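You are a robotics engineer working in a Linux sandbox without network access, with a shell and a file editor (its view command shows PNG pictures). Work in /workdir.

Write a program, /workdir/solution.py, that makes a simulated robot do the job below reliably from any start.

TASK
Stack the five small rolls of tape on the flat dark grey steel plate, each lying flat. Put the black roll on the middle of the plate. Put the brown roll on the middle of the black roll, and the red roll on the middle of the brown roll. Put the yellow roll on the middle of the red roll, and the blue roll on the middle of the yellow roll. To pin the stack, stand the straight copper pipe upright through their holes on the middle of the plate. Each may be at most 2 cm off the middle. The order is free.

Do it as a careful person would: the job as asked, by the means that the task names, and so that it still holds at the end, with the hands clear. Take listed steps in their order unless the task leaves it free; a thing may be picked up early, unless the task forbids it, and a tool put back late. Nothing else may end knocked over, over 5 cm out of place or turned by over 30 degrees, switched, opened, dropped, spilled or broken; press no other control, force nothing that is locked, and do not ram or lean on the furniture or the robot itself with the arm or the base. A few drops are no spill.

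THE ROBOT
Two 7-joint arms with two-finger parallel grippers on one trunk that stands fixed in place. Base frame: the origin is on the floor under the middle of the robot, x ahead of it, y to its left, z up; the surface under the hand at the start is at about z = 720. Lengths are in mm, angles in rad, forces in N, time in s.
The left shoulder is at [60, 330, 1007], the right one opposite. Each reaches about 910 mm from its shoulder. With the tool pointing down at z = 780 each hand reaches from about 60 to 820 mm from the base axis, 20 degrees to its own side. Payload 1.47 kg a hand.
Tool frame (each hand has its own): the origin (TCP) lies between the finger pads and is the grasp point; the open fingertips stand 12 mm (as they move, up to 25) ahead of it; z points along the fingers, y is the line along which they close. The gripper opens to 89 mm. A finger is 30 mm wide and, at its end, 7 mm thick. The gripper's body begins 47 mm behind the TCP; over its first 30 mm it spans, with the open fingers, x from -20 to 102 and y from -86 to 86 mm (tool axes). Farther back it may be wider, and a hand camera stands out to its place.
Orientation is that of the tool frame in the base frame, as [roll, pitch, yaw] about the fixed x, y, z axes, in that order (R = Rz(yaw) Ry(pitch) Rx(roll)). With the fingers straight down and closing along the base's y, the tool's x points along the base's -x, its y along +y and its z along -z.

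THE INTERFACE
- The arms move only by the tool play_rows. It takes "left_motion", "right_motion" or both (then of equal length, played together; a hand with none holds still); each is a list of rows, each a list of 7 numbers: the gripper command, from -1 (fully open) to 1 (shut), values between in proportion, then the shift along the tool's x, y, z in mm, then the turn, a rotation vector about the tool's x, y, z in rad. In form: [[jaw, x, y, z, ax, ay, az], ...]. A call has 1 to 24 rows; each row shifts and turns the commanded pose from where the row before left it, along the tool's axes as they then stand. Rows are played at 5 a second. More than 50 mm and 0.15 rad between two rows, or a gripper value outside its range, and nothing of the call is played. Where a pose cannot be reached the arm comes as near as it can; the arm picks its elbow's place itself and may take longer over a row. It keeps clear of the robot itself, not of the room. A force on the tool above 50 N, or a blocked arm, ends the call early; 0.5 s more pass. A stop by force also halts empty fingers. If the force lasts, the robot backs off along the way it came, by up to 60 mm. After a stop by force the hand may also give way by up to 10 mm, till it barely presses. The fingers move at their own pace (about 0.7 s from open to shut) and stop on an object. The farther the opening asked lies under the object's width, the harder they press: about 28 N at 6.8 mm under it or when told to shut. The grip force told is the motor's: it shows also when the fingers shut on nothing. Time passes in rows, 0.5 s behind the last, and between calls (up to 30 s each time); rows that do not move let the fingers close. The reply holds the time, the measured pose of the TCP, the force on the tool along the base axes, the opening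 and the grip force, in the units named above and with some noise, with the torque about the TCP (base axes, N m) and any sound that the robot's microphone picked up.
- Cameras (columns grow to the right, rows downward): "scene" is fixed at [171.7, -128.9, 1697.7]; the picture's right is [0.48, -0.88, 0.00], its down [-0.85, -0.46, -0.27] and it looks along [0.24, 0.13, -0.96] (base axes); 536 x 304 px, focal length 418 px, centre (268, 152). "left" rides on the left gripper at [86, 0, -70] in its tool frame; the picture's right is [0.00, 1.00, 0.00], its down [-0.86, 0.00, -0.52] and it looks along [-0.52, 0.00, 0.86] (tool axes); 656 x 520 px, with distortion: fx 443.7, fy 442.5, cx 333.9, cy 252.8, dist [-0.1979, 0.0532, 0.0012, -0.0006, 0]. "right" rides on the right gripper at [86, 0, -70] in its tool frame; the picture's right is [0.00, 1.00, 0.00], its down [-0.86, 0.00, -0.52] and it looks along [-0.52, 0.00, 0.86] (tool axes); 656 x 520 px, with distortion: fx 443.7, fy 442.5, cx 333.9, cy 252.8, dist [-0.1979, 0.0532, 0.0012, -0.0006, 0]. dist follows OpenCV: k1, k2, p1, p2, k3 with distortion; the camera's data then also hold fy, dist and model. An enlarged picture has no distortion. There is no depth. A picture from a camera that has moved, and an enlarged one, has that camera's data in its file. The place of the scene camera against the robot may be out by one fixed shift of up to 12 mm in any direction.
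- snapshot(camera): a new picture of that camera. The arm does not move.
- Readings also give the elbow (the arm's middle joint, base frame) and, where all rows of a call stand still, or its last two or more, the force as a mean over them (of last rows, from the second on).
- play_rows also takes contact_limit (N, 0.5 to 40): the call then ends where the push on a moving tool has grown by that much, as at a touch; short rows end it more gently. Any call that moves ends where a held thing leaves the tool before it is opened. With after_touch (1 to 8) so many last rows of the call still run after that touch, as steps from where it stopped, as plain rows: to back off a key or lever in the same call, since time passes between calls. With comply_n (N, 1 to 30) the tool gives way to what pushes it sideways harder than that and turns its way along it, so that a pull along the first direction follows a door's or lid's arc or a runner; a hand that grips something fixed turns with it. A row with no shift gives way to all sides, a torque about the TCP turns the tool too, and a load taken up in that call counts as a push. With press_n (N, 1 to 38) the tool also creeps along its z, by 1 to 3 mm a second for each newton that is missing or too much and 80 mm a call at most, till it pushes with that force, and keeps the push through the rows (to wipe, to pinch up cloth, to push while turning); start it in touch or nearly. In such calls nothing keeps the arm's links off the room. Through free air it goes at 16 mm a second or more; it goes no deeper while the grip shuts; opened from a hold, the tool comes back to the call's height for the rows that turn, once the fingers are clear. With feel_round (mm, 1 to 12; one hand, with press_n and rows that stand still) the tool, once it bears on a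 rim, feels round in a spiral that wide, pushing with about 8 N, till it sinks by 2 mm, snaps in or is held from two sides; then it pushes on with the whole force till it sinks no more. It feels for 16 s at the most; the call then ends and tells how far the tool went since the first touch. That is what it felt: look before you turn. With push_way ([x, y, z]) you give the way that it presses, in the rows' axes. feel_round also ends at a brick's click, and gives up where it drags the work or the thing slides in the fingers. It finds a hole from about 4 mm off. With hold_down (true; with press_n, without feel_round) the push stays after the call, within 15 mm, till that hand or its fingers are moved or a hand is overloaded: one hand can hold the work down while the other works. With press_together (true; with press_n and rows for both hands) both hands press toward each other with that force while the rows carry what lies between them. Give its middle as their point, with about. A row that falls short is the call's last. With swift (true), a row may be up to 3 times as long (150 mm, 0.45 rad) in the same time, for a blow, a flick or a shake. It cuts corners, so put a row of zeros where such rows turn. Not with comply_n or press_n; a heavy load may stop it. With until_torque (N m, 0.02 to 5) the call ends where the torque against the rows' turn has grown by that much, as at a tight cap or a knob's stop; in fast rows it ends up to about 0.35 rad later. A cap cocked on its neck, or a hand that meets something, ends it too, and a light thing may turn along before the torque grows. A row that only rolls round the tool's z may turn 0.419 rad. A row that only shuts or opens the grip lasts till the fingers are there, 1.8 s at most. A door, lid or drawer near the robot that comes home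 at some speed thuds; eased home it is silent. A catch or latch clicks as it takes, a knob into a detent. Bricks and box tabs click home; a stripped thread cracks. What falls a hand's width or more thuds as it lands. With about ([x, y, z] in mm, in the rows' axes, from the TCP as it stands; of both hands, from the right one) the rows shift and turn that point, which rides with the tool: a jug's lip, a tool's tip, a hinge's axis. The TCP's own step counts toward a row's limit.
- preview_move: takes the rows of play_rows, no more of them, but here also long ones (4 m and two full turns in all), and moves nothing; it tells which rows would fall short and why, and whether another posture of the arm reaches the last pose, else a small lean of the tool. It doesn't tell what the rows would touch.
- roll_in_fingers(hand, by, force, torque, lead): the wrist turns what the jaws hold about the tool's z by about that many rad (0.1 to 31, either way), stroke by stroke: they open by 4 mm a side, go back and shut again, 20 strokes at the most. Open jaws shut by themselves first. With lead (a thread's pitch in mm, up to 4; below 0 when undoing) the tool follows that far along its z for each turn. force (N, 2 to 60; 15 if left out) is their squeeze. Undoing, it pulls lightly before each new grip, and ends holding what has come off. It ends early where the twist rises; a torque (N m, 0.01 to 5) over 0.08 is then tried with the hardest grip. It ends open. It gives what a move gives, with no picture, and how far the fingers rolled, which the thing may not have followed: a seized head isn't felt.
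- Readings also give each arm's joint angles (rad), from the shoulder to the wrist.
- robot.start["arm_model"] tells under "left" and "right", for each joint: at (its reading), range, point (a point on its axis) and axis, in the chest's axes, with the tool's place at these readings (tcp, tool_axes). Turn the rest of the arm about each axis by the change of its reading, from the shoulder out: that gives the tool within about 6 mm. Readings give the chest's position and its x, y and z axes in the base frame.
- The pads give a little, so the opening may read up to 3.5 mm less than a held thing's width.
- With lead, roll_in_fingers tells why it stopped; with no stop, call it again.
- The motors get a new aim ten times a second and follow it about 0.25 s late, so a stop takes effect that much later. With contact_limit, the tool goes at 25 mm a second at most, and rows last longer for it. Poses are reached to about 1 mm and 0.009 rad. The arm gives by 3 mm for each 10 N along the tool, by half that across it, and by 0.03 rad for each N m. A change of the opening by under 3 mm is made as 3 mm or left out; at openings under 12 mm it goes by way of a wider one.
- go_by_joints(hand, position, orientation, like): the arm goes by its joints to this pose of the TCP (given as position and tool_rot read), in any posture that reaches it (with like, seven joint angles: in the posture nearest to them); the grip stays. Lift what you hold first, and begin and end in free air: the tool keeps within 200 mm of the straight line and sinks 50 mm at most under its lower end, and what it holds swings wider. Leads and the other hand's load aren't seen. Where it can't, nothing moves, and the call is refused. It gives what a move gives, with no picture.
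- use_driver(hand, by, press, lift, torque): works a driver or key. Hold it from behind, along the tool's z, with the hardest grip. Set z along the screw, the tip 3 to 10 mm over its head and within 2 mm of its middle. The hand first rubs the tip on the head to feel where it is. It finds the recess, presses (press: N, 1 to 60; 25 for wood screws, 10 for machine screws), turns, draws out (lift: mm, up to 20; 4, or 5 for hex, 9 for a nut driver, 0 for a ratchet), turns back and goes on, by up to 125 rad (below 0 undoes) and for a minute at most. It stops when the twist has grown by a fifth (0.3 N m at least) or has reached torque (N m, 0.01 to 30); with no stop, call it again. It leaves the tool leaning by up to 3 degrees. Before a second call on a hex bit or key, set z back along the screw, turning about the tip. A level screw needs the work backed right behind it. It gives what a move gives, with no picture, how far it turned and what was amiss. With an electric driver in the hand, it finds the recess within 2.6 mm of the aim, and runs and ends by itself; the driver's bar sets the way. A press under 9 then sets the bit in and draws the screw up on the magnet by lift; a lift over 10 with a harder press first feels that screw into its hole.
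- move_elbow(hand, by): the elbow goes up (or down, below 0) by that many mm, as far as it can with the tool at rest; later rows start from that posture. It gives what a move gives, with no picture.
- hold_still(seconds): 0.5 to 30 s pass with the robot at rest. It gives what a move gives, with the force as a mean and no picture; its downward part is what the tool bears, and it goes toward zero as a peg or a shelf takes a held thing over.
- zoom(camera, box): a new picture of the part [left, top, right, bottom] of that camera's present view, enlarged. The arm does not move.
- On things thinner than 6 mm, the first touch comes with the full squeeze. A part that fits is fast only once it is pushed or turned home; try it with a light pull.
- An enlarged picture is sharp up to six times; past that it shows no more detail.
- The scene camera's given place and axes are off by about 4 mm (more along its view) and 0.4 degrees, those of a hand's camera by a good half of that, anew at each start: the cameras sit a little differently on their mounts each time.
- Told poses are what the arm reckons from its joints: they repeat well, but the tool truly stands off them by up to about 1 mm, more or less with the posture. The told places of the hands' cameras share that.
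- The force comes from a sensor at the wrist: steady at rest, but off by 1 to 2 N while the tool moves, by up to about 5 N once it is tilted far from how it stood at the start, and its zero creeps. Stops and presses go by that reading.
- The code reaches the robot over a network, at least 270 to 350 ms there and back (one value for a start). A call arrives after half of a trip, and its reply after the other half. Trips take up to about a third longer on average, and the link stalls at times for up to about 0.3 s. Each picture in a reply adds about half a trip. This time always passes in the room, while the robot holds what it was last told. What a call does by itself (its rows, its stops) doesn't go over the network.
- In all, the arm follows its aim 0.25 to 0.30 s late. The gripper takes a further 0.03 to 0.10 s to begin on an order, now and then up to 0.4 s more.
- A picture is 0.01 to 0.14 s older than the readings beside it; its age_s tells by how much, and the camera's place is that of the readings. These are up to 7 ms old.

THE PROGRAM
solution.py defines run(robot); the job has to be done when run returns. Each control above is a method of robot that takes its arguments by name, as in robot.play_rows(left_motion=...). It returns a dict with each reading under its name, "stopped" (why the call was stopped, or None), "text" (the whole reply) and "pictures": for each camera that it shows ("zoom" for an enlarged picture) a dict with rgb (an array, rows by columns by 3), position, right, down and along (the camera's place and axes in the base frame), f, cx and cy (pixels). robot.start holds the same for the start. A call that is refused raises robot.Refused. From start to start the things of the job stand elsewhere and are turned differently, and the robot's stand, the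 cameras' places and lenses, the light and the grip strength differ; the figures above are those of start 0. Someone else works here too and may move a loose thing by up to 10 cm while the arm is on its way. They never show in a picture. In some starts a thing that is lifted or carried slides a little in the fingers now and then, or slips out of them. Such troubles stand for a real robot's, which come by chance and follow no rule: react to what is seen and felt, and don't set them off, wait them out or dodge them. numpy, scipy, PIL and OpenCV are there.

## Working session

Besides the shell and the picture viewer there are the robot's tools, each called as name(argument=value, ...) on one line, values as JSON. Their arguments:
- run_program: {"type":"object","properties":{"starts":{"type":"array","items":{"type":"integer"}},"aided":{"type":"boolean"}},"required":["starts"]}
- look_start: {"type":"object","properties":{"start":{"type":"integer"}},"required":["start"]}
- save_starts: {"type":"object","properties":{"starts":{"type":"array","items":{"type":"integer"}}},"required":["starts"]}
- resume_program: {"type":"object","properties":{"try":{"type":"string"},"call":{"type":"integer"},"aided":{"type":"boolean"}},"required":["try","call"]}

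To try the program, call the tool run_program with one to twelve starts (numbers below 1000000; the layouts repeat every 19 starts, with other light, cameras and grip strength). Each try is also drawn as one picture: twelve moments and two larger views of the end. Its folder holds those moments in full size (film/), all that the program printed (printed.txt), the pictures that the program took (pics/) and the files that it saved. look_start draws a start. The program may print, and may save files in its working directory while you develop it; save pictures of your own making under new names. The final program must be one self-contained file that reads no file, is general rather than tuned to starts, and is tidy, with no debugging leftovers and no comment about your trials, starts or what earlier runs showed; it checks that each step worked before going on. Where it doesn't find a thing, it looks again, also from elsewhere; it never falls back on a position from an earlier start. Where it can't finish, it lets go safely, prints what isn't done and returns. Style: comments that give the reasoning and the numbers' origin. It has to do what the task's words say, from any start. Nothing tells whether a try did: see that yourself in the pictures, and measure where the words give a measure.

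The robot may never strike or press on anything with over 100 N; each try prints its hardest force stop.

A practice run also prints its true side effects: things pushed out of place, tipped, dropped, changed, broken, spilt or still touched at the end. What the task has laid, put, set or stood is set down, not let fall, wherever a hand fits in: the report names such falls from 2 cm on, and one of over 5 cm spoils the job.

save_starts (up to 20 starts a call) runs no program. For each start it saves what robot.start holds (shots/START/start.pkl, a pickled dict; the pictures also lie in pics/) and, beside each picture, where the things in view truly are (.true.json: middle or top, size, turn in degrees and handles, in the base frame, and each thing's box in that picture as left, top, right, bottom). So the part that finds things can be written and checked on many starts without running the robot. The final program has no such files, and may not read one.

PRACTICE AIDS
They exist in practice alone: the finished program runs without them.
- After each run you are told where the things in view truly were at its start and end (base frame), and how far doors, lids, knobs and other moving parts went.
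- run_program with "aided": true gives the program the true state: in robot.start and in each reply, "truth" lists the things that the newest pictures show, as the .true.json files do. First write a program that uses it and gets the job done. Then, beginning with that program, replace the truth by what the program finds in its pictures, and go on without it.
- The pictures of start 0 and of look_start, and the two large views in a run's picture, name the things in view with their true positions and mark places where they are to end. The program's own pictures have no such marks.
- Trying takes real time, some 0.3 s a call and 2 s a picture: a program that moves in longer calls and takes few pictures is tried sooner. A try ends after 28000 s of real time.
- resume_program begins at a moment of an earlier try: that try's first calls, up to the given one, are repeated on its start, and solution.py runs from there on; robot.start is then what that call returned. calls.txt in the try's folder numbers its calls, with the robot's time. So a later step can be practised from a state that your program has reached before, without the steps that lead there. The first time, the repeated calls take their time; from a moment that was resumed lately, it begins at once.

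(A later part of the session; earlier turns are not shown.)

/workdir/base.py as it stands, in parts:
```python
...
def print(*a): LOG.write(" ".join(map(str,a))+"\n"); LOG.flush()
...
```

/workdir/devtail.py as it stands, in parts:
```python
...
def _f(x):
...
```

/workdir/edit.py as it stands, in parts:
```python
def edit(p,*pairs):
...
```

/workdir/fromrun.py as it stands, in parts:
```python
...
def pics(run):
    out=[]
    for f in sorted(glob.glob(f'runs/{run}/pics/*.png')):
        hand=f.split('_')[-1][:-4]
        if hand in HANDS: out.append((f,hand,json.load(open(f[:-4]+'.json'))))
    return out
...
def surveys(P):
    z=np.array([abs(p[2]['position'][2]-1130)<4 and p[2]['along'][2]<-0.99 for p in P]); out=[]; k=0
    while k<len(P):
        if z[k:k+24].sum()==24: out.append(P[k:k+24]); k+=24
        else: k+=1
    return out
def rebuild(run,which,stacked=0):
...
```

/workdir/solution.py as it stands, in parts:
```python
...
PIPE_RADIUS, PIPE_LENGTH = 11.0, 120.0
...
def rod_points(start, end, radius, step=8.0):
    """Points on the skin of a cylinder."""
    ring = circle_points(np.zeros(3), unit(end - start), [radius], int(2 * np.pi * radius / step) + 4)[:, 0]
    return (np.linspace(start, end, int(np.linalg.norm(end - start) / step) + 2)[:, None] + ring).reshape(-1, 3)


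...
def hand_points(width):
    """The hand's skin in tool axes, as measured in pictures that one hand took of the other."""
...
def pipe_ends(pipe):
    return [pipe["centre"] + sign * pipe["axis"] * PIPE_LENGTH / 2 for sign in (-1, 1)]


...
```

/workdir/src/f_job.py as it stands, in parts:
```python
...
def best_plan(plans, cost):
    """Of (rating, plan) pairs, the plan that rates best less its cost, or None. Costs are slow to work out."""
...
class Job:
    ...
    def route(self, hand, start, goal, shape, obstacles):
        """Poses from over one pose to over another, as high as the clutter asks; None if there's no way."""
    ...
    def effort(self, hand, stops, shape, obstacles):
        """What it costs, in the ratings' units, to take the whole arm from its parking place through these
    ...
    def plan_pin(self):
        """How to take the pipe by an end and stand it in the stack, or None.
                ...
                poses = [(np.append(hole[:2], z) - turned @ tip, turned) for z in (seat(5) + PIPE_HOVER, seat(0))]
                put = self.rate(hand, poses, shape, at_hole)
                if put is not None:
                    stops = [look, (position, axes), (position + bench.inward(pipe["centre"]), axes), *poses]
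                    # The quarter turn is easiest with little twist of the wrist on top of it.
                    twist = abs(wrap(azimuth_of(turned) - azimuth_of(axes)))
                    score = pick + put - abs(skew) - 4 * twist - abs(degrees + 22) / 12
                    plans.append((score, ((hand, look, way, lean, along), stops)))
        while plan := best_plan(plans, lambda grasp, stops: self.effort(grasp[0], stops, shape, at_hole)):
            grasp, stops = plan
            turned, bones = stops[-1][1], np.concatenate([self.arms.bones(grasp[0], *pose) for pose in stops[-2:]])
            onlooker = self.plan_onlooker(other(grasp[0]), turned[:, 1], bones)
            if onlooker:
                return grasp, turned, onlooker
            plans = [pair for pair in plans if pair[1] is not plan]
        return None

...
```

```bash
cd /workdir && cat src/e_bench.py src/d_arms.py
```

```text
# --------------------------------------------------------------------------- what is known of the bench

FLAT = 0.15  # a roll's tilt is seen to 0.04 rad; leaning on the plate's edge it is 0.2 or more


def seat(count):
    """The height of the stack's top when it holds so many rolls."""
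    return TABLE + PLATE_HEIGHT + count * ROLL_HEIGHT


def near_rod(start, end, radius):
    """The grid cells within a radius of a line, seen from above."""
    way, offset = (end - start)[:2], GRID - start[:2]
    share = np.clip(offset @ way / max(way @ way, 1e-6), 0, 1)
    return np.linalg.norm(offset - share[..., None] * way, axis=2) < radius


class Bench:
    """The places of the things, how far the job has got, and the clutter round them."""

    def __init__(self):
        self.calibration = Calibration()
        self.clutter = np.zeros(GRID.shape[:2])
        self.ceiling = np.full(GRID.shape[:2], np.inf)
        self.plate = self.pipe = None
        self.rolls = {}  # colour: the middle of that roll's upper face
        self.leaning = {}  # colour: that face's normal, for the rolls that don't lie flat
        self.front = np.inf  # the bench top is known to be there from this x on
        self.moves = dict.fromkeys(ORDER, 0)  # how often each roll may have changed its place
        self.stacked = 0  # so many rolls, in their order, lie on the plate
        self.offsets = {}  # colour: how far a stacked roll lies off the plate's middle
        self.pinned = False

    def note(self, ring):
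        """Take a close sight of a roll as its place, and learn the camera's errors from it."""
        colour = ring["colour"]
        if colour not in self.rolls or apart(ring["centre"], self.rolls[colour]) > 3:
            self.moves[colour] += 1
        self.rolls[colour] = ring["centre"]
        if self.lies_flat(ring["centre"]) and abs(ring["excess"]) < 0.6:
            self.calibration.add(ring, f"{colour} {self.moves[colour]}", ring["centre"][2])
            self.calibration.solve()

    @staticmethod
    def lies_flat(top):
        return np.isclose(top[2], [TABLE + ROLL_HEIGHT] + [seat(count) for count in range(1, 6)]).any()

    def take_stock(self, stations):
        """Work everything out anew from a survey: three views from each station."""
        # One search plane finds rolls within 20 mm of it; before any work all are on the bench top.
        planes = [TABLE + ROLL_HEIGHT] if not any(self.moves.values()) else [TABLE + 22, TABLE + 57, TABLE + 92]
        finds = [find for views in stations for find in rings_in_stereo(views, planes)]
        sights = {}
        for colour in ORDER:
            self.moves[colour] += 1
            group = strongest_cluster([find for find in finds if find["colour"] == colour], 15,
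                                      lambda find: len(find["rings"]))
            rings = [ring for find in group for ring in find["rings"]]
            if not rings or angle_between(common_axis(rings, UP), UP) > FLAT:
                continue
            guess = np.median([find["centre"] for find in group], 0)
            sights[colour] = guess, [ring["view"] for ring in rings]
            # A focal length that is 1.5 % off puts the bench top 6 mm too high or too low.
            for ring in rings if abs(guess[2] - TABLE - ROLL_HEIGHT) < 8 else ():
                self.calibration.add(ring, f"{colour} {self.moves[colour]}", TABLE + ROLL_HEIGHT)
        self.calibration.solve()
        views = [view for views in stations for view in views]
        for view in views:
            view.correct(self.calibration.error[view.hand])

        # A find with all four holes weighs several times as much as one with three.
        plates = strongest_cluster([plate for plate in map(find_plate, views) if plate], 8, lambda p: p["score"] - 2.6)
        if plates and max(plate["score"] for plate in plates) > 3.2:
            self.plate = dict(max(plates, key=lambda plate: plate["score"]),
                              centre=np.median([plate["centre"] for plate in plates], 0))
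        elif not (self.plate and any(plate_in_place(view, self.plate) for view in views)):
            self.plate = None
        self.rolls, self.leaning = {}, {}
        for colour, (guess, seen_in) in sights.items():
            rings = [ring for ring in (fit_ring(view, guess, reach=7.0) for view in seen_in) if ring]
            self.rolls[colour] = self.settled(triangulate(rings)) if len(rings) > 1 else guess
        # From one side, a leaning roll can pass for a flat one that lies higher than the bench top.
        sure = [colour for colour, top in self.rolls.items() if np.isclose(top[2], TABLE + ROLL_HEIGHT)]
        for colour, (face, normal) in find_leaning(views, [colour for colour in ORDER if colour not in sure]).items():
            if angle_between(normal, UP) > FLAT:
                self.rolls[colour], self.leaning[colour] = face, normal
            else:
                self.rolls.setdefault(colour, self.settled(face))
        self.front = min([self.front] + [top[0] for top in self.rolls.values()])
        self.clutter = height_map([sweep_depths(views[0], views[1:]) for views in stations])
        if self.plate:
            self.count_stack()
        # A pipe up on the plate seems to shift by 7 mm either way from station to station.
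        pipes = strongest_cluster([pipe for views in stations for view in views[:2] for pipe in find_pipes(view)],
                                  16, lambda pipe: 1)
        self.pipe = pipe_in_space(pipes) if pipes else None
        if self.pipe and self.plate:  # its image in the steel misleads the fits, so its height is taken as known
            centre, lying = self.pipe["centre"], seat(0) + PIPE_RADIUS
            if self.shapes()["plate"][0][cells(centre)] and centre[2] < lying + 5:
                self.pipe = dict(centre=np.append(centre[:2], lying), axis=unit(level(self.pipe["axis"])))
        self.clear_map()

    def clear_map(self):
        """Take the things of the job out of the height map, since they move."""
        for area, height in self.shapes(8.0).values():
            self.clutter[area & (self.clutter < height + 25)] = 0
        # The stereo smears their edges by up to 24 mm, but only in slivers: a true neighbour is thicker.
        thick = ndimage.grey_opening(self.clutter, size=4)
        for area, height in self.shapes(24.0).values():
            self.clutter = np.where(area & (self.clutter < height + 10), thick, self.clutter)

    def settled(self, top):
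        """A roll's measured place, put at the height of a roll lying flat if it is near one."""
        heights = [TABLE + ROLL_HEIGHT]
        if self.plate and apart(top, self.plate["centre"]) < 90:
            heights += [seat(count) for count in range(1, 6)]
        nearest = min(heights, key=lambda z: abs(z - top[2]))
        return np.append(top[:2], nearest if abs(nearest - top[2]) < 4 else top[2])

    def count_stack(self):
        """How many of the stacked rolls are still in place. Only the top one shows: its height tells the rest."""
        middle = self.plate["centre"]
        pile_height = np.median(self.clutter[near_rod(middle, middle, ROLL_RADIUS - 4)])
        while self.stacked:
            colour = ORDER[self.stacked - 1]
            top = self.rolls.get(colour)
            if top is None and pile_height > seat(self.stacked) - ROLL_HEIGHT / 2:
                break  # there, but covered by something
            due = np.append((middle + self.offsets[colour])[:2], seat(self.stacked))
            if top is not None and apart(top, due) < 4 and abs(top[2] - due[2]) < 5:
                break
            self.stacked -= 1
        for count, colour in enumerate(ORDER[:self.stacked], 1):
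            shows = count == self.stacked and colour in self.rolls
            place = self.rolls[colour] if shows else middle + self.offsets[colour]
            self.rolls[colour] = np.append(place[:2], seat(count))
            self.leaning.pop(colour, None)

    def shapes(self, margin=0.0):
        """The grid cells that each thing of the job covers, and its height."""
        shapes = {}
        for colour, top in self.rolls.items():
            normal = self.leaning.get(colour, UP)
            shapes[colour] = (near_rod(top, top - ROLL_HEIGHT * normal, ROLL_RADIUS + margin),
                              top[2] + ROLL_RADIUS * np.hypot(*normal[:2]))
        if self.plate:
            turn, offset = self.plate["turn"], GRID - self.plate["centre"][:2]
            local = offset @ np.array([heading(turn), heading(turn + np.pi / 2)])[:, :2].T
            shapes["plate"] = (np.abs(local) < PLATE_SIZE / 2 + margin).all(2), seat(0)
        if self.pinned:
            top = self.rolls[ORDER[-1]]
            shapes["pipe"] = near_rod(top, top, PIPE_RADIUS + margin), seat(0) + PIPE_LENGTH
        elif self.pipe:
            ends = pipe_ends(self.pipe)
            shapes["pipe"] = near_rod(*ends, PIPE_RADIUS + margin), max(ends[0][2], ends[1][2]) + PIPE_RADIUS
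        return shapes

    def obstacles(self, *but):
        height = self.clutter.copy()
        for name, (area, top) in self.shapes().items():
            if name not in but:
                height[area] = np.maximum(height[area], top)
        return Obstacles(height)

    def headroom(self, points):
        """By how much the points may rise under what hangs over the bench."""
        return float((self.ceiling[cells(points)] - points[:, 2]).min())

    def stack_parts(self):
        return ("plate",) + ORDER[:self.stacked]

    def bore(self):
        """Where, from the plate's middle, the way down through the stacked rolls is widest."""
        offsets = np.array([self.offsets[colour] for colour in ORDER[:self.stacked]] or [np.zeros(3)])
        return (offsets.min(0) + offsets.max(0)) / 2

    def stack_top(self):
        """The point where the next thing goes: in line with that way, wherever the top roll was last seen."""
        if self.stacked == 0:
            return self.plate["centre"]
        colour = ORDER[self.stacked - 1]
        return self.rolls[colour] - self.offsets[colour] + self.bore()

    def crowds_stack(self, name):
        """Whether a thing lies less than 40 mm, the room that a finger needs, from the stack's side."""
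        return bool(self.shapes(ROLL_RADIUS + 40)[name][0][cells(self.stack_top())])

    def inward(self, place):
        """A step of up to 150 mm away from the bench's front edge that ends well before the stack."""
        return np.clip(self.plate["centre"][0] - 100 - place[0], 0, 150) * heading(0)

    def free_spot(self, near, radius):
        """The nearest place on the bench top with so much room round it; or else the roomiest."""
        room = ndimage.distance_transform_edt(self.obstacles().grown[0] == 0) * CELL
        room = np.minimum(room, GRID[..., 0] - self.front + 20)
        room[np.abs(GRID[..., 1]) > 350] = 0  # where both cameras have looked from close by
        if room.max() < 0.7 * radius:
            raise Setback("there is no free spot on the bench")
        places = GRID[room >= min(radius, room.max())]
        return np.append(places[np.linalg.norm(places - near[:2], axis=1).argmin()], TABLE)
# ------------------------------------------------------------------------------------ moving the arms

class Arms:
    """The robot's calls in terms of poses (position, tool axes) in the base frame."""

    # From the arm model: the wrist lies 247 mm behind the TCP and 76 mm off the tool's axis,
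    # and at most 649 mm from the shoulder. The last 15 mm are left unused.
    FLANGE, WRIST_OFFSET, STRETCH = 247.0, 76.0, 634.0
    # The joints when parked: the whole arm in one upright plane, so that none is near an end.
    HOME = np.array([0.0, -0.75, 0.0, 2.62, 0.0, 0.74, 0.0])

    def __init__(self, robot):
        self.robot, self.reading = robot, robot.start
        self.chest, self.model = np.array(robot.start["chest position"]), robot.start["arm_model"]
        self.shoulder = {hand: self.chest + self.model[hand]["point"][0] for hand in HANDS}
        self.aim = {hand: self.pose(hand) for hand in HANDS}
        self.opening = {hand: FULL_OPENING for hand in HANDS}

    def pose(self, hand):
        return (np.array(self.reading[hand + "_position"], float),
                Rot.from_euler("xyz", self.reading[hand + "_tool_rot"]).as_matrix())

    def width(self, hand):
        return self.reading[hand + "_gripper_width"]

    def joints(self, hand):
        return np.array(self.reading[hand + "_joint angles"])

    def parking(self, hand):
        """High over the bench's front edge; a change of posture may sink 50 mm from there."""
        return np.array([440.0, self.shoulder[hand][1], HIGH + 70]), tool_axes(0.0, LOOK_DOWN)

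    # -- the arm's shape

    def outward(self, hand, position):
        return bearing(position - self.shoulder[hand])

    def wrist(self, hand, position, axes):
        flange = position - self.FLANGE * axes[:, 2]
        back = self.shoulder[hand] - flange
        return flange + self.WRIST_OFFSET * unit(back - (back @ axes[:, 2]) * axes[:, 2])

    def reaches(self, hand, position, axes):
        wrist = self.wrist(hand, position, axes)
        # Nearer than 170 mm to the shoulder the arm folds onto itself; between the shoulders is the trunk.
        trunk = wrist[0] < self.shoulder[hand][0] + 110 and abs(wrist[1]) < abs(self.shoulder[hand][1])
        return 170 < np.linalg.norm(wrist - self.shoulder[hand]) < self.STRETCH and not trunk

    def skin(self, hand, position, axes, shape):
        """Points on a shape that rides with the tool, and on the forearm; the elbow stands above that line."""
        wrist = self.wrist(hand, position, axes)
        back = unit(self.shoulder[hand] - wrist)
        return np.concatenate([position + shape @ axes.T, rod_points(wrist - 45 * back, wrist + 250 * back, 52, 20)])

    def bones(self, hand, position, axes):
        """The middle line of the hand and the arm, to keep the two arms apart."""
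        flange = position - self.FLANGE * axes[:, 2]
        return np.concatenate([np.linspace(position, flange, 9), [position + axes @ CAMERA_AT],
                               np.linspace(self.wrist(hand, position, axes), self.shoulder[hand], 14)])

    def kinematics(self, hand, joints):
        """The tool's position and axes, and each joint's point and axis, at these joint angles."""
        model = self.model[hand]
        points, hinges = np.array(model["point"]), np.array(model["axis"])
        turn, shift = np.eye(3), self.chest
        for k, step in enumerate(Rot.from_rotvec(hinges * (joints - model["at"])[:, None]).as_matrix()):
            pivot = turn @ points[k] + shift
            turn = turn @ step
            shift = pivot - turn @ points[k]
            points[k], hinges[k] = pivot, turn @ hinges[k]
        return turn @ model["tcp"] + shift, turn @ np.transpose(model["tool_axes"]), points, hinges

    def foretell(self, hand, path):
        """Points on the forearm all along a path from the parking place, and the most that the joints have to
        turn (rad) for a metre or rad of the tool's motion. None if a joint would near its end.

        The arm follows its rows with the least joint motion, so its posture can be worked out."""
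        joints, forearm, gearing = self.HOME, [], 0.0
        # 0.3 rad are kept in hand for corrections. The elbow's ends are a matter of reach.
        low, high = np.transpose(self.model[hand]["range"]) + np.outer([0.3, -0.3], [1, 1, 1, 0, 1, 1, 1])
        for goal, goal_axes in path:
            for _ in range(2):
                position, axes, points, hinges = self.kinematics(hand, joints)
                error = np.append((goal - position) / 1000, Rot.from_matrix(goal_axes @ axes.T).as_rotvec())
                jacobian = np.vstack([np.cross(hinges, position - points).T / 1000, hinges.T])
                joints = joints + jacobian.T @ np.linalg.solve(jacobian @ jacobian.T + 1e-5 * np.eye(6), error)
            if (joints < low).any() or (joints > high).any() or not self.reaches(hand, goal, goal_axes):
                return None
            gearing = max(gearing, 1 / np.linalg.svd(jacobian, compute_uv=False)[-1])
            # The forearm runs 340 mm along the fifth joint's axis and bulges along the sixth's.
            back = hinges[4] * np.sign(hinges[4] @ (points[3] - points[4]))
            rod = rod_points(points[4] - 45 * back, points[4] + 380 * back, 52, 25)
            forearm += [rod + aside * hinges[5] for aside in (-55, 0, 55)]
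        return np.concatenate(forearm), gearing

    # -- motions

    def sweep(self, hand, start, goal):
        """Poses, about a row apart, straight from one pose to another.

        The last joint can't pass the pose in which the camera faces the shoulder, so the tool
        turns the other way round."""
        azimuths, leans = [], []
        for position, axes in (start, goal):
            outward = self.outward(hand, position)
            azimuths.append(outward + wrap(azimuth_of(axes) - outward))
            leans.append(Rot.from_rotvec(-azimuths[-1] * UP) * Rot.from_matrix(axes))
        tip = (leans[0].inv() * leans[1]).as_rotvec()
        count = int(np.ceil(max(np.linalg.norm(goal[0] - start[0]) / 36,
                                np.hypot(azimuths[1] - azimuths[0], np.linalg.norm(tip)) / 0.12, 1))) + 1
        turns = (Rot.from_rotvec(np.outer(np.linspace(*azimuths, count), UP)) * leans[0]
                 * Rot.from_rotvec(np.outer(np.linspace(0, 1, count), tip)))
        return list(zip(np.linspace(start[0], goal[0], count), turns.as_matrix()))

    def rows(self, hand, path, step):
        """Rows that lead through a path's poses, at most step mm and 0.13 rad each (the limit is 0.15)."""
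        jaw = float(np.clip(1 - 2 * self.opening[hand] / FULL_OPENING, -1, 1))
        rows, (position, axes) = [], self.aim[hand]
        for goal, goal_axes in path:
            turn = Rot.from_matrix(axes.T @ goal_axes).as_rotvec()
            count = int(np.ceil(max(np.linalg.norm(goal - position) / step, np.linalg.norm(turn) / 0.13, 1e-3)))
            for k in range(count):
                now = axes @ Rot.from_rotvec(turn * k / count).as_matrix()
                rows.append([jaw, *(now.T @ (goal - position) / count).tolist(), *(turn / count).tolist()])
            position, axes = goal, goal_axes
        return rows

    def play(self, paths, step=40.0, touch=None):
        """Move one or both hands along their paths; with touch (N), stop at a push that strong.

        Returns whether all rows were played and the hands arrived."""
        rows = {hand: self.rows(hand, path, step) for hand, path in paths.items()}
        count = max(map(len, rows.values())) + (0 if touch else 1)  # a row at rest lets the arm settle
        for motion in rows.values():
            motion += [[motion[0][0]] + [0.0] * 6] * (count - len(motion))
        options = {"contact_limit": touch} if touch else {}
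        for first in range(0, count, 24):
            motions = {hand + "_motion": motion[first:first + 24] for hand, motion in rows.items()}
            self.reading = self.robot.play_rows(**motions, **options)
            cut_short = bool(self.reading["stopped"]) or "out of reach" in self.reading["text"]
            if cut_short:
                break
        done = not cut_short
        for hand, path in paths.items():
            (position, axes), (goal, goal_axes) = self.pose(hand), path[-1]
            arrived = np.linalg.norm(position - goal) < 8 and Rot.from_matrix(axes.T @ goal_axes).magnitude() < 0.06
            done = done and arrived
            # Rows go on from the commanded pose; after a stop that is about where the tool stands.
            self.aim[hand] = (goal, goal_axes) if arrived and not cut_short else (position, axes)
        return done

    def shift(self, hand, by, step=40.0, touch=None):
        position, axes = self.aim[hand]
        return self.play({hand: [(position + by, axes)]}, step, touch)

    def trim(self, hand, position, axes):
        """Go to a pose near by as the readings see it, whatever lies between them and the commanded pose."""
        (aim, aim_axes), (now, now_axes) = self.aim[hand], self.pose(hand)
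        return self.play({hand: [(aim + position - now, axes @ now_axes.T @ aim_axes)]}, 20.0)

    def grip(self, hand, opening):
        self.opening[hand] = opening
        self.reading = self.robot.play_rows(**{hand + "_motion": self.rows(hand, [self.aim[hand]], 1.0)})

    def draw_in(self):
        """From wherever the hands start to the parking places, with nothing known of the bench yet.

        Up and toward the shoulder leads away from all that stands or hangs there."""
        paths = {}
        for hand in HANDS:
            (position, axes), parking, joints = self.pose(hand), self.parking(hand), self.joints(hand)
            out = level(position - self.shoulder[hand])
            position = level(self.shoulder[hand]) + unit(out) * min(np.linalg.norm(out), 400) + parking[0][2] * UP
            # Undoing half of the last joint's turn settles which way round the tool has to go.
            axes = Rot.from_rotvec(-self.kinematics(hand, joints)[3][6] * joints[6] / 2).as_matrix() @ axes
            paths[hand] = self.sweep(hand, (position, axes), parking)
        self.play(paths)

    def straighten(self, hand):
        """Bring a parked arm, whose elbow drifts as it works, back into the posture that plans begin from."""
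        if np.abs(self.joints(hand) - self.HOME).max() > 0.15:
            position, axes = self.parking(hand)
            self.reading = self.robot.go_by_joints(hand=hand, position=position.tolist(), like=self.HOME.tolist(),
                                                   orientation=Rot.from_matrix(axes).as_euler("xyz").tolist())
            self.aim[hand] = self.pose(hand)
```

```bash
cd /workdir && cat edit.py t_flow.py t_plan.py fromrun.py build.sh; ls /tmp/bench_* 2>/dev/null | head -50
```

```text
def edit(p,*pairs):
    s=open(p).read()
    for a,b in pairs:
        if isinstance(a,tuple):
            i=s.index(a[0]); j=s.index(a[1],i) if a[1] else len(s); s=s[:i]+b+s[j:]
        else:
            assert s.count(a)==1,(p,a,s.count(a)); s=s.replace(a,b)
    open(p,'w').write(s)
exec(open('dev.py').read())
exec(open('devtail.py').read().split("def _log")[0].replace('open("dbg.txt", "w")','None'))
def fake(job):
    b=job.bench; out=[]
    def set_aside(c):
        spot=b.free_spot(b.rolls[c],ROLL_RADIUS+35); job.plan_roll(c,spot); out.append('-'+c); b.rolls[c]=spot+ROLL_HEIGHT*UP; b.leaning.pop(c,None)
    def set_pipe_aside():
        g,(pos,ax)=job.plan_pipe_aside(); out.append('-pipe'); b.pipe=dict(centre=b.free_spot(b.pipe['centre'],85)+11*UP,axis=heading(azimuth_of(ax)))
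    def stack_next():
        c=ORDER[b.stacked]; job.plan_roll(c,b.stack_top()); out.append('+'+c); b.rolls[c]=b.stack_top()+18.2*UP; b.offsets[c]=np.zeros(3); b.stacked+=1
    def pin():
        for _ in range(3):
            if job.plan_pin(): b.pinned=True; out.append('pin'); return
            set_pipe_aside()
        raise Setback('pipe never plannable')
    job.set_aside,job.set_pipe_aside,job.stack_next,job.pin=set_aside,set_pipe_aside,stack_next,pin
    try: job.work()
    except Setback as e: out.append('FAIL '+str(e))
    return ' '.join(out)
if __name__=='__main__':
    for name in sys.argv[1:]: t=time.time(); print(name,fake(load_job(name)),round(time.time()-t))
exec(open('dev.py').read())
exec(open('devtail.py').read().split("def _log")[0].replace('open("dbg.txt", "w")','None'))
class R: Refused=Exception
BEN={(343,70):'008_start14',(393,70):'008_start3',(443,20):'008_start10',(443,70):'008_start16'}
def setup(s):
    T=truth(s); pipe=next(t for t in T if t['name']=='copper joint'); plate=next(t for t in T if 'plate' in t['name'])
    rolls=[t['centre'] for t in T if t['name']=='insulating tape']
    clutter,ceiling,_,_,_,start=pickle.load(open(f"bench_{BEN[tuple(int(v) for v in pipe['centre'][:2])]}.pkl",'rb'))
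    R.start=start; job=Job(R); b=job.bench; b.clutter=clutter.copy(); b.ceiling=ceiling
    b.plate=dict(centre=np.array(plate['centre'][:2]+[732.]),turn=np.radians(plate.get('turn',0)))
    b.pipe=dict(centre=np.array(pipe['centre']),axis=heading(0))
    b.rolls={c:np.array(r[:2]+[738.2]) for c,r in zip(ORDER,rolls)}
    for area,height in b.shapes(8.0).values(): b.clutter[area&(b.clutter<height+25)]=0
    w=job.effort; job.n=[]
    def wk(*a): r=w(*a); job.n.append(int(np.isfinite(r))); return r
    job.effort=wk
    return job,b
if __name__=='__main__':
  for s in map(int,sys.argv[1:]):
    job,b=setup(s); out=[]; t0=time.time()
    for c in ORDER:
        if c in b.rolls:
            job.n=[]
            try:
                h,(a,lean),(a2,_)=job.plan_roll(c,b.stack_top()); ob=b.obstacles(c)
                out.append('%s %s r%d%s'%(h[0],np.degrees([lean,a,a2]).round().astype(int).tolist(),ob.clearance(job.arms.skin(h,*roll_grasp(b.rolls[c],a,lean),hand_points(75))),'' if job.n==[1] else ' TRIES%d'%len(job.n)))
            except Setback as e: out.append('FAIL')
        b.rolls[c]=b.stack_top()+18.2*UP; b.offsets[c]=np.zeros(3); b.stacked+=1
    t1=time.time(); job.n=[]
    try: p=_f(job.plan_pin())
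    except Setback as e: p='FAIL'
    print(s,' | '.join(out),'\n    ',p,''.join(map(str,job.n)),round(t1-t0),round(time.time()-t1),flush=True)
exec(open('dev.py').read())
exec(open('devtail.py').read().split("def _log")[0].replace('open("dbg.txt", "w")','None'))
def pics(run):
    out=[]
    for f in sorted(glob.glob(f'runs/{run}/pics/*.png')):
        hand=f.split('_')[-1][:-4]
        if hand in HANDS: out.append((f,hand,json.load(open(f[:-4]+'.json'))))
    return out
def view(f,hand,j):
    v=View(dict(j,rgb=cv2.imread(f)[:,:,::-1]),hand); v.mask_fingers(89); return v
def triples(P):
    V=[view(*p) for p in P]
    return [V[k+s:k+6:2] for k in range(0,len(V),6) for s in (0,1)]
def surveys(P):
    z=np.array([abs(p[2]['position'][2]-1130)<4 and p[2]['along'][2]<-0.99 for p in P]); out=[]; k=0
    while k<len(P):
        if z[k:k+24].sum()==24: out.append(P[k:k+24]); k+=24
        else: k+=1
    return out
def rebuild(run,which,stacked=0):
    P=pics(run); job=load_job('010_1_0'); b=job.bench=Bench()
    first=next(k for k,p in enumerate(P) if p[2]['position'][2]>1180 and p[2]['along'][2]>-0.5)
    b.ceiling=ceiling_map([sweep_depths(v[0],v[1:]) for v in triples(P[first:first+12])])
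    S=surveys(P); b.take_stock(triples(S[0]))
    for w in which:
        b.stacked=stacked; b.offsets={c:np.zeros(3) for c in ORDER}; b.take_stock(triples(S[w]))
        save(job,f'{run}_{w}')
    if not which: save(job,f'{run}_0')
    return job
def save(job,name):
    d=dict(vars(job.bench)); d['calibration']=job.bench.calibration.error
    pickle.dump((d,[],_R.start),open(f'/tmp/bench_{name}.pkl','wb')); b=job.bench
    print(name,_f(b.rolls),_f(b.pipe),_f(b.plate),b.stacked,flush=True)
if __name__=='__main__': rebuild(sys.argv[1],[int(a) for a in sys.argv[3:]],int(sys.argv[2]))
#!/bin/bash
cd /workdir
python3 - "$1" <<'PY'
import glob,sys
s='\n\n'.join(open(f).read() for f in sorted(glob.glob('src/*.py')))
if sys.argv[1]=='dev': s+=open('devtail.py').read()
open('solution.py','w').write(s)
compile(s,'solution.py','exec'); print(len(s.splitlines()),'lines')
PY
/tmp/bench_009_start4_0.pkl
/tmp/bench_009_start4_1.pkl
/tmp/bench_009_start4_2.pkl
/tmp/bench_009_start4_3.pkl
/tmp/bench_009_start4_4.pkl
/tmp/bench_009_start4_5.pkl
/tmp/bench_010_11_0.pkl
/tmp/bench_010_11_1.pkl
/tmp/bench_010_11_2.pkl
/tmp/bench_010_1_0.pkl
/tmp/bench_010_1_1.pkl
/tmp/bench_010_1_2.pkl
/tmp/bench_010_2_0.pkl
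/tmp/bench_010_2_1.pkl
/tmp/bench_010_2_2.pkl
/tmp/bench_010_5_0.pkl
/tmp/bench_010_5_1.pkl
/tmp/bench_010_5_2.pkl
/tmp/bench_010_6_0.pkl
/tmp/bench_010_6_1.pkl
/tmp/bench_010_6_2.pkl
/tmp/bench_010_7_0.pkl
/tmp/bench_010_7_1.pkl
/tmp/bench_010_7_2.pkl
/tmp/bench_013_start114_2.pkl
/tmp/bench_013_start114_3.pkl
/tmp/bench_013_start427_0.pkl
```

```bash
cd /workdir && cat src/0_head.py; sed -n 40,62p runs/015_start14/dbg.txt | cut -c1-250; cat runs/015_start14/printed.txt | tail
```

```text
"""Stack five rolls of tape on the steel plate and pin them with the copper pipe.

Both hand cameras first look at what hangs over the bench and then survey it from above. Those
pictures give the places of the things, the cameras' own mounting errors and a height map of the
clutter. Every grasp and every path is checked against them, with the posture that the arm will take.
Each roll is looked at again just before it is taken, measured in the fingers, set down by touch and
measured once more. The pipe goes in last: one hand takes it by an end and turns it upright while the
other hand's camera lines it up with the hole from the side.

After any setback the program puts down what it holds, surveys again and goes on from what it sees.
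What has come to lean on something or to lie in the way is first laid flat on a free spot.

Lengths are in mm and angles in rad, in the base frame unless said otherwise.
"""
import itertools

import cv2
import numpy as np
from scipy import ndimage
from scipy.optimize import least_squares
from scipy.spatial import cKDTree
from scipy.spatial.transform import Rotation as Rot

HANDS = ("left", "right")
ORDER = ("black", "brown", "red", "yellow", "blue")
UP = np.array([0.0, 0.0, 1.0])

# The bench top's height, and the sizes of the things of the job.
TABLE = 720.0
ROLL_RADIUS, ROLL_HEIGHT = 29.0, 18.2
CORE_RADIUS = 17.8  # outer edge of a roll's white core, whose wall is 2 mm thick
PLATE_SIZE, PLATE_HEIGHT = np.array([140.0, 120.0]), 12.0
PLATE_HOLES = np.array([58.0, 48.0])  # screw holes, from the plate's middle
PIPE_RADIUS, PIPE_LENGTH = 11.0, 120.0

# The tapes' hues, as log(red / green) and log(blue / green).
HUES = {"black": (0.05, -0.03), "brown": (0.47, -0.25), "red": (1.1, -0.1),
        "yellow": (0.17, -1.45), "blue": (-0.42, 0.58)}

# The hand camera in tool axes; its columns are the picture's right, its down and its view.
CAMERA_AT = np.array([86.0, 0.0, -70.0])
CAMERA_AXES = np.array([[0.0, -0.8563, -0.5165], [1.0, 0.0, 0.0], [0.0, -0.5165, 0.8563]])
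LOOK_DOWN = np.radians(31)  # the tool's lean at which that camera looks straight down
FULL_OPENING = 89.0
ROLL_OPENING, PIPE_OPENING = 75.0, 42.0  # 8 to 10 mm to spare on either side


class Setback(Exception):
    """A step didn't work, or the bench isn't as it was believed to be."""


class Blocked(Setback):
    """There is no room for a hand at a roll (named by its colour) or at the pipe."""

    def __init__(self, name):
        super().__init__(f"no hand can get at the {name}" + " roll" * (name in ORDER))
        self.name = name


# ---------------------------------------------------------------------------------------- geometry

def unit(vector):
    return np.asarray(vector, float) / np.linalg.norm(vector)


def heading(angle):
    return np.array([np.cos(angle), np.sin(angle), 0.0])


def bearing(vector):
    return float(np.arctan2(vector[1], vector[0]))


def wrap(angle):
    return (angle + np.pi) % (2 * np.pi) - np.pi


def level(vector):
    return np.array([vector[0], vector[1], 0.0])


def apart(one, other):
    """Distance as seen from above."""
    return float(np.hypot(one[0] - other[0], one[1] - other[1]))


def gap(points, others):
    return float(np.linalg.norm(points[:, None] - others, axis=2).min())


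def angle_between(one, other):
    return float(np.arctan2(np.linalg.norm(np.cross(one, other)), one @ other))


def turn_onto(vector, goal):
    """The smallest rotation that brings one unit vector onto another."""
    return Rot.align_vectors([goal], [vector])[0].as_matrix()


def across(axis):
    """Two unit vectors square to an axis and to each other."""
    first = unit(np.cross([0.0, 1.0, 0.0] if abs(axis[1]) < 0.9 else [1.0, 0.0, 0.0], axis))
    return first, np.cross(axis, first)


def upper_side(way):
    """The unit vector square to a sloping line that points most nearly up."""
    return unit(UP - way[2] * way)


def circle_points(centre, axis, radii, count):
    """Points on circles round an axis, indexed by angle and by radius."""
    first, second = across(axis)
    angles = np.arange(count) * 2 * np.pi / count
    spokes = np.cos(angles)[:, None] * first + np.sin(angles)[:, None] * second
    return centre + spokes[:, None] * np.asarray(radii, float)[None, :, None]


def rod_points(start, end, radius, step=8.0):
    """Points on the skin of a cylinder."""
    ring = circle_points(np.zeros(3), unit(end - start), [radius], int(2 * np.pi * radius / step) + 4)[:, 0]
    return (np.linspace(start, end, int(np.linalg.norm(end - start) / step) + 2)[:, None] + ring).reshape(-1, 3)


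def box_points(low, high, step=7.0):
    """Points on the skin of a box."""
    grid = np.stack(np.meshgrid(*[np.linspace(a, b, int((b - a) / step) + 2) for a, b in zip(low, high)]), -1)
    grid = grid.reshape(-1, 3)
    return grid[(np.isclose(grid, low) | np.isclose(grid, high)).any(1)]


def tool_axes(azimuth, lean):
    """Fingers down with the camera's side toward azimuth, then tipped by lean toward that side.

    The fingers close along a level line at any lean, so leaning gains reach without tilting
    what they take."""
    z = heading(azimuth) * np.sin(lean) - UP * np.cos(lean)
    x = heading(azimuth) * np.cos(lean) + UP * np.sin(lean)
    return np.column_stack([x, np.cross(z, x), z])


def azimuth_of(axes):
    return bearing(np.cross(UP, axes[:, 1]))


def tip_reach(width):
    """How far the fingertips stand ahead of the TCP; the linkage carries them forward as it shuts."""
    return float(np.interp(width, [0, 22, 40, 58, 71, 80, 89], [24.5, 25, 24, 21.3, 18.3, 15.5, 12]))


def pad_drop(width, lean):
    """How far the lowest corner of the 30 mm wide pads hangs under the TCP."""
    return tip_reach(width) * np.cos(lean) + 15 * abs(np.sin(lean))


def finger_boxes(width):
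    """Boxes (low corner, high corner) in tool axes round the pads, the fingers and their links."""
    tip, half = tip_reach(width), width / 2
    parts = [((-15, half, tip - 40), (15, half + 8, tip)),
             ((-8, half, tip - 40), (8, half + 14, tip - 9)),
             ((-14, half - 1, tip - 52), (14, half + 17, tip - 38)),
             ((-14, min(half, 12 + half / 2), -48), (14, half + 15, tip - 45)),
             ((-8, half + 8, tip - 85), (8, half / 1.2 + 50, tip - 52))]
    boxes = []
    for low, high in parts:
        boxes.append((np.array(low, float), np.array(high, float)))
        boxes.append((np.array([low[0], -high[1], low[2]], float), np.array([high[0], -low[1], high[2]], float)))
    return boxes


def hand_points(width):
    """The hand's skin in tool axes, as measured in pictures that one hand took of the other."""
    boxes = finger_boxes(width) + [((-24, -52, -80), (34, 52, -47)), ((-38, -52, -150), (38, 52, -80)),
                                   ((-57, -35, -118), (-30, 35, -78))]
    camera = box_points((-15, -14, -27), (15, 14, 0)) @ CAMERA_AXES.T + CAMERA_AT
    stalk = rod_points(np.array([38.0, 0, -118]), np.array([86.0, 0, -88]), 7)
    wrist = rod_points(np.array([0.0, 0, -150]), np.array([0.0, 0, -280]), 48, 14)
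    return np.concatenate([box_points(low, high) for low, high in boxes] + [camera, stalk, wrist])
  185 travel (right, [440.0, -330.1, 1060.0], az0/lean31) -> None j [-0.54, -0.84, 0.44, 2.59, 0.55, 0.84, -0.42] elbow 1237
  187 straighten (right) -> None j [0.0, -0.76, 0.0, 2.62, 0.0, 0.74, -0.0] [-102.9, -329.9, 1256.0]
  187 plan_pipe_aside () -> ((right, ([309.8, 68.8, 841.1], az0/lean15), [1.0, 0.01, 0.0], 0.00, 0), ([630.5, -45.5, 758.5], az90/lean0))
  196 travel (right, [309.8, 68.8, 841.1], az0/lean15) -> None j [0.0, 0.29, 1.1, 2.29, -0.76, 0.74, 1.65] elbow 1281
   pic 39 call 90 right
  199 travel (right, [342.9, 70.1, 791.5], az0/lean0) -> None j [0.0, 0.6, 1.0, 2.12, -0.71, 0.81, 1.45] elbow 1233
  202 lower (right, 45.10, 5.00) -> 0.40
  204 take (right, pipe, 22.00, [342.9, 70.1, 746.5], az0/lean0, arr) -> True
  204 take_pipe (right, ([309.8, 68.8, 841.1], az0/lean15), [1.0, 0.01, 0.0], 0.00, 0) -> True
  209 travel (right, [630.5, -45.5, 783.5], az90/lean0) -> None j [-0.2, 1.09, 1.01, 1.4, -0.95, 1.18, -0.63] elbow 1119
   STOP call 95 stopped in row 11 (right hand): the force on the tool changed by as much as
  212 lower (right, 35.00, 3.00) -> 11.30
  215 lay_down ([630.5, -45.5, 758.5], az90/lean0) -> None
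 ! travel (right, [440.0, -330.1, 1060.0], az0/lean31) -> the right hand has no way to [ 440. -330. 1060.]
  224 travel (right, [440.0, -330.1, 1060.0], az0/lean31) -> None j [-2.3, 0.95, 2.52, 2.55, -0.79, 1.0, 0.61] elbow 1212
  228 straighten (right) -> None j [0.0, -0.76, -0.0, 2.62, 0.0, 0.73, -0.01] [-103.0, -330.2, 1255.8]
MESS DONE call 101
  228 let_go () -> None
  265 survey (1) -> None {black:[343.2, -283.2, 738.2], brown:[641.1, 147.9, 738.2], red:[565.2, -190.7, 738.2], yellow:[531.7, 121.1, 738.2], blue:[333.5, -195.4, 738.2]} {centre:[580.5, -45.5, 732.0], turn:1.57, score:3.94} {centre:[633.0, -47.5, 7
  300 travel (left, [440.0, 329.9, 1060.0], az0/lean31) -> None j [0.52, -0.83, -0.42, 2.6, -0.53, 0.83, 0.4] elbow 1239
  301 straighten (left) -> None j [0.0, -0.75, 0.0, 2.61, -0.0, 0.74, 0.0] [-102.0, 330.0, 1256.9]
  305 travel (right, [440.0, -330.1, 1060.0], az0/lean31) -> None j [-0.46, -0.81, 0.38, 2.59, 0.46, 0.82, -0.35] elbow 1244
  307 straighten (right) -> None j [-0.0, -0.76, 0.0, 2.62, -0.0, 0.74, 0.0] [-103.0, -330.0, 1256.1]
Setback: mess made
Done: five rolls stacked and pinned.
```

```bash
cd /workdir && cp -r src src_015 && python3 - <<'E'
from edit import edit
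edit('src/f_job.py',
("""        while plan := best_plan(plans, lambda grasp, stops: self.effort(grasp[0], stops, shape, at_hole)):
""",
"""
        def cost(grasp, stops):
            # On the way to the hole, the hand and the pipe in it have to clear the stack as well.
            _, (at, turn), start, hover, _ = stops
            load = (rod_points(*pipe_ends(pipe), PIPE_RADIUS) - at) @ turn
            if not self.route(grasp[0], start, hover, np.concatenate([hand_points(2 * PIPE_RADIUS), load]), at_pick):
                return np.inf
            return self.effort(grasp[0], stops, shape, at_hole)

        while plan := best_plan(plans, cost):
"""))
E
./build.sh final; awk 'length>120' solution.py; cat dev.py | head -40; ls runs/015_start7 | head; ls runs/015_start7/pics | wc -l
```

```text
1999 lines
import glob,pickle,json,time,sys
exec(''.join(open(f).read()+'\n\n' for f in sorted(glob.glob('/workdir/src/*.py'))))
def survey(s):
    L=pickle.load(open(f'/workdir/runs/003_start{s}/log.pkl','rb')); V={'left':[],'right':[]}
    for n,t,r in L:
        if n=='snapshot':
            (h,p),=r['pictures'].items(); v=View(p,h); v.mask_fingers(89); V[h].append(v)
    return V
def truth(s):
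    return json.load(open(f'/workdir/shots/{s%19}/pics/000_scene.true.json'))['things']
def showmap(H):
    h=H[50:240,40:330][::-1,::-1]
    im=cv2.applyColorMap(np.clip((h-700)/270*255,0,255).astype('u1'),cv2.COLORMAP_TURBO); im[h==0]=128
    return cv2.resize(im,None,fx=2.2,fy=2.2,interpolation=cv2.INTER_NEAREST)
def runlog(name):
    "start, calls (1-based: calls[n] is call n)"
    start,data=pickle.load(open(f'/workdir/runs/{name}/log.pkl','rb')); return start,[None]+data
def picture(calls,n):
    (h,p),=calls[n][2]['pictures'].items(); return p,h
def reading(calls,n):
    while 'left_position' not in calls[n][2]: n-=1
    return calls[n][2]
def grid(ims,name,cols=2,scale=1):
    ims=[cv2.resize(np.ascontiguousarray(i[:,:,:3]),None,fx=scale,fy=scale,interpolation=cv2.INTER_AREA) for i in ims]
    while len(ims)%cols: ims.append(ims[0]*0)
    cv2.imwrite('/workdir/pics/'+name+'.png',np.vstack([np.hstack(ims[k:k+cols]) for k in range(0,len(ims),cols)])[:,:,::-1])
class _R: Refused=Exception
def load_job(name):
    d,misses,start=pickle.load(open(f'/tmp/bench_{name}.pkl','rb')); _R.start=start; job=Job(_R); job.knows_ceiling=True
    job.bench.calibration.error=d.pop('calibration'); vars(job.bench).update(d); return job
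calls.txt
dbg.txt
film
film.png
log.pkl
pics
printed.txt
solution.py
330
```

```bash
cd /workdir && cat > t_carry.py <<'E'
exec(open('fromrun.py').read().split("if __name__")[0])
run='015_start7'
P=pics(run); S=surveys(P); print(len(S))
job=rebuild(run,[2],5); b=job.bench
print(b.stacked,b.pipe)
t=time.time(); p=job.plan_pin(); print(_f(p),time.time()-t)
E
timeout 550 python3 t_carry.py 2>&1 | cut -c1-400
```

```text
5
015_start7_2 {blue:[613.3, -29.4, 823.0], black:[611.3, -29.5, 750.2], brown:[611.3, -29.5, 768.4], red:[611.3, -29.5, 786.6], yellow:[611.3, -29.5, 804.8]} {centre:[665.2, -32.7, 743.0], axis:[0.01, 1.0, 0.0]} {centre:[611.3, -29.5, 732.0], turn:1.26, score:3.76} 5
5 {'centre': array([665.24539324, -32.68140103, 743.        ]), 'axis': array([0.00807067, 0.99996743, 0.        ])}
((left, ([648.0, -2.3, 853.1], az-60/lean15), [-0.01, -1.0, -0.0], 0.87, -61.29), az-138/lean-40, ([669.3, -201.9, 995.7], az108/lean77)) 2.022245168685913
```

```bash
cd /workdir && (for g in "0 1 2 3 4" "5 6 7 8 9" "10 11 12 13 14" "15 16 17 18"; do timeout 560 python3 t_plan.py $g > "/tmp/tp_${g// /_}.txt" 2>&1 & done; wait); cat /tmp/tp_*.txt | cut -c1-260
```

```text
0 r [0, 10, 20] r22 | r [20, 50, 20] r22 | r [10, 0, 20] r22 TRIES3 | l [10, -50, -40] r22 TRIES2 | l [20, -60, -40] r22 TRIES2 
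     ((left, ([378.0, 70.0, 841.1], az-180/lean15), [-1.0, -0.0, -0.0], -0.26, 53.46), az-98/lean75, ([437.1, -67.5, 1019.8], az-8/lean69)) 11 8 4
1 r [10, 0, 30] r22 TRIES2 | r [20, 40, 30] r22 | r [20, 10, 30] r22 | r [20, 40, 30] r22 | r [10, 20, 30] r22 TRIES2 
     ((right, ([428.0, 70.0, 841.1], az-180/lean15), [-1.0, -0.0, -0.0], -0.38, 55.77), az88/lean68, ([476.7, -1.1, 995.7], az-2/lean77)) 11 8 4
2 r [10, 10, -20] r22 TRIES3 | l [20, -20, -30] r22 | l [20, -40, -30] r22 | r [20, 60, 30] r22 TRIES2 | r [20, 20, 30] r22 
     ((right, ([428.0, 70.0, 841.1], az-180/lean15), [-1.0, -0.0, -0.0], -0.38, 55.77), az86/lean68, ([483.2, -26.2, 995.7], az-4/lean77)) 11 7 4
3 r [10, 0, -10] r15 TRIES2 | l [20, -20, -30] r22 | r [10, 20, 20] r22 TRIES2 | l [20, -20, -30] r22 | r [20, 20, 20] r22 
     ((right, ([428.0, 70.0, 841.1], az-180/lean15), [-1.0, -0.0, -0.0], -0.38, 55.77), az67/lean68, ([504.5, -15.2, 995.7], az-23/lean77)) 011 7 4
4 r [10, 0, 0] r22 TRIES2 | l [20, 0, -40] r22 | r [20, 0, 20] r10 TRIES5 | r [20, 40, 20] r22 | r [10, 20, 20] r22 TRIES2 
     ((right, ([428.0, 70.0, 841.1], az-180/lean15), [-1.0, -0.0, -0.0], -0.38, 55.77), az67/lean68, ([483.6, -16.4, 995.7], az-23/lean77)) 00011 5 3
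10 r [10, -10, 20] r22 TRIES2 | l [10, 10, -30] r15 | r [20, -30, 20] r22 | r [20, 50, 20] r22 | r [10, 10, 20] r22 TRIES2 
     ((right, ([478.0, 20.0, 841.1], az-180/lean15), [-1.0, -0.0, -0.0], -0.38, 55.77), az82/lean68, ([513.4, -47.3, 995.7], az-8/lean77)) 0011 7 5
11 r [10, 10, 30] r22 | l [20, -40, -30] r22 | r [20, 10, 30] r15 | r [20, 50, 30] r22 TRIES2 | r [20, 30, 30] r22 
     ((right, ([428.0, 70.0, 841.1], az-180/lean15), [-1.0, -0.0, -0.0], -0.38, 55.77), az88/lean68, ([486.8, -2.1, 995.7], az-2/lean77)) 11 7 4
12 r [0, 20, 30] r22 TRIES4 | r [20, 70, 30] r22 | r [10, 20, 30] r22 TRIES2 | l [20, -10, -30] r15 | l [20, -60, -30] r22 
     ((right, ([378.0, 70.0, 841.1], az-180/lean15), [-1.0, -0.0, -0.0], -0.38, 55.77), az92/lean68, ([421.7, -0.3, 995.7], az2/lean77)) 11 9 4
13 r [10, 0, 10] r22 | l [20, 70, -30] r22 | l [20, -50, -30] r15 TRIES2 | r [20, 40, 20] r22 TRIES2 | r [10, 10, 20] r22 TRIES2 
     ((right, ([428.0, 70.0, 841.1], az-180/lean15), [-1.0, -0.0, -0.0], -0.38, 55.77), az69/lean68, ([475.2, -8.8, 995.7], az-21/lean77)) 000011 8 4
14 l [20, -70, -40] r22 | l [20, 10, -40] r22 | r [20, 20, 30] r22 | r [20, 70, 30] r22 | l [20, -60, -40] r22 
     ((right, ([378.0, 70.0, 841.1], az-180/lean15), [-1.0, -0.0, -0.0], -0.38, 55.77), az89/lean68, ([417.6, -41.4, 1019.8], az-1/lean69)) 11 5 2
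15 r [10, 50, 20] r22 TRIES2 | r [20, 30, 20] r22 | r [20, 20, 20] r22 | l [20, 70, -30] r22 | r [10, 10, 20] r22 TRIES2 
     ((right, ([478.0, 70.0, 841.1], az-180/lean15), [-1.0, -0.0, -0.0], -0.38, 55.77), az67/lean68, ([526.3, -4.7, 995.7], az-23/lean77)) 0011 7 4
16 r [10, 10, 20] r22 TRIES3 | l [20, -40, -30] r22 | r [20, 20, 20] r22 | l [20, -20, -30] r22 | r [20, 0, 20] r22 
     ((right, ([478.0, 70.0, 841.1], az-180/lean15), [-1.0, -0.0, -0.0], -0.38, 55.77), az84/lean68, ([520.6, -23.6, 995.7], az-6/lean77)) 11 7 4
17 r [10, 0, 20] r22 TRIES3 | l [20, -10, -30] r22 | r [20, -10, 20] r22 | r [20, 50, 20] r22 | r [20, 40, 20] r22 
     ((right, ([478.0, 70.0, 841.1], az-180/lean15), [-1.0, -0.0, -0.0], -0.38, 55.77), az85/lean68, ([515.5, -22.6, 995.7], az-5/lean77)) 11 7 4
18 l [20, -60, -30] r22 | r [20, 60, 30] r22 | r [20, 20, 30] r22 | r [20, 50, 30] r22 TRIES2 | r [10, 30, 30] r22 TRIES2 
     ((right, ([428.0, 70.0, 841.1], az-180/lean15), [-1.0, -0.0, -0.0], -0.38, 55.77), az87/lean68, ([485.0, -15.4, 995.7], az-3/lean77)) 11 8 4
5 r [10, 30, 30] r22 TRIES3 | l [20, 70, -30] r22 | r [20, 0, 30] r22 | r [20, 50, 30] r22 TRIES2 | r [10, 20, 30] r22 TRIES2 
     ((right, ([428.0, 70.0, 841.1], az-180/lean15), [-1.0, -0.0, -0.0], -0.38, 55.77), az90/lean68, ([463.7, 5.7, 995.7], az-0/lean77)) 11 9 4
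6 r [20, 20, 30] r22 | l [20, -10, -30] r22 | r [20, -70, 30] r10 | l [20, -20, -30] r22 | r [10, 30, 30] r22 TRIES2 
     ((right, ([428.0, 70.0, 841.1], az-180/lean15), [-1.0, -0.0, -0.0], -0.38, 55.77), az102/lean68, ([452.4, -81.3, 995.7], az12/lean77)) 11 9 4
7 r [0, 10, 30] r22 | r [20, 40, 30] r22 | l [30, -50, -30] r22 | r [20, 90, 30] r22 | r [10, 30, 30] r22 TRIES2 
     ((right, ([378.0, 70.0, 841.1], az-180/lean15), [-1.0, -0.0, -0.0], -0.38, 55.77), az89/lean68, ([428.7, -25.6, 995.7], az-1/lean77)) 11 9 4
8 r [0, 10, 40] r22 TRIES2 | l [20, -10, -30] r15 | r [10, 10, 40] r22 | r [20, 50, 40] r15 | r [10, 20, 40] r22 TRIES2 
     ((right, ([378.0, 70.0, 841.1], az-180/lean15), [-1.0, -0.0, -0.0], -0.38, 55.77), az97/lean68, ([418.8, 37.9, 1030.3], az-173/lean-23)) 11 9 3
9 r [10, 0, -10] r22 | l [20, -20, -30] r22 | r [0, -110, -10] r15 | l [20, 90, -30] r22 | r [10, 10, 20] r22 TRIES2 
     ((right, ([428.0, 70.0, 841.1], az-180/lean15), [-1.0, -0.0, -0.0], -0.38, 55.77), az69/lean68, ([489.6, 2.7, 995.7], az-21/lean77)) 011 6 2
```

```bash
cd /workdir && ./build.sh final && awk 'length>120' solution.py; grep -n -i -E "truth|open\(|pickle|dbg|debug|start [0-9]|trial|earlier run|fixture|imwrite|TODO" solution.py; python3 -m pyflakes solution.py 2>&1 | head; grep -n "print(" solution.py; md5sum solution.py; cp -r src src_016; cp solution.py /workdir/solution_016.txt
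```

```text
1999 lines
python3.13: No module named pyflakes
485:def footprint(view, z):
572:    colours, valid, places = top_view(view, z, footprint(view, z) if middle is None else middle, half, step)
700:    colours, valid, places = top_view(view, z, footprint(view, z) if middle is None else middle, half, step)
740:    colours, valid, places = top_view(view, z, footprint(view, z) if middle is None else middle, half, step)
1695:                print("While laying it back:", trouble)
1990:            print("Setback:", trouble)
1995:        print("At the end:", trouble)
1999:    print("Not done: " + "; ".join(undone) if undone else "Done: five rolls stacked and pinned.")
9f9a75d80040d9faf241c58a8818d367  solution.py
```

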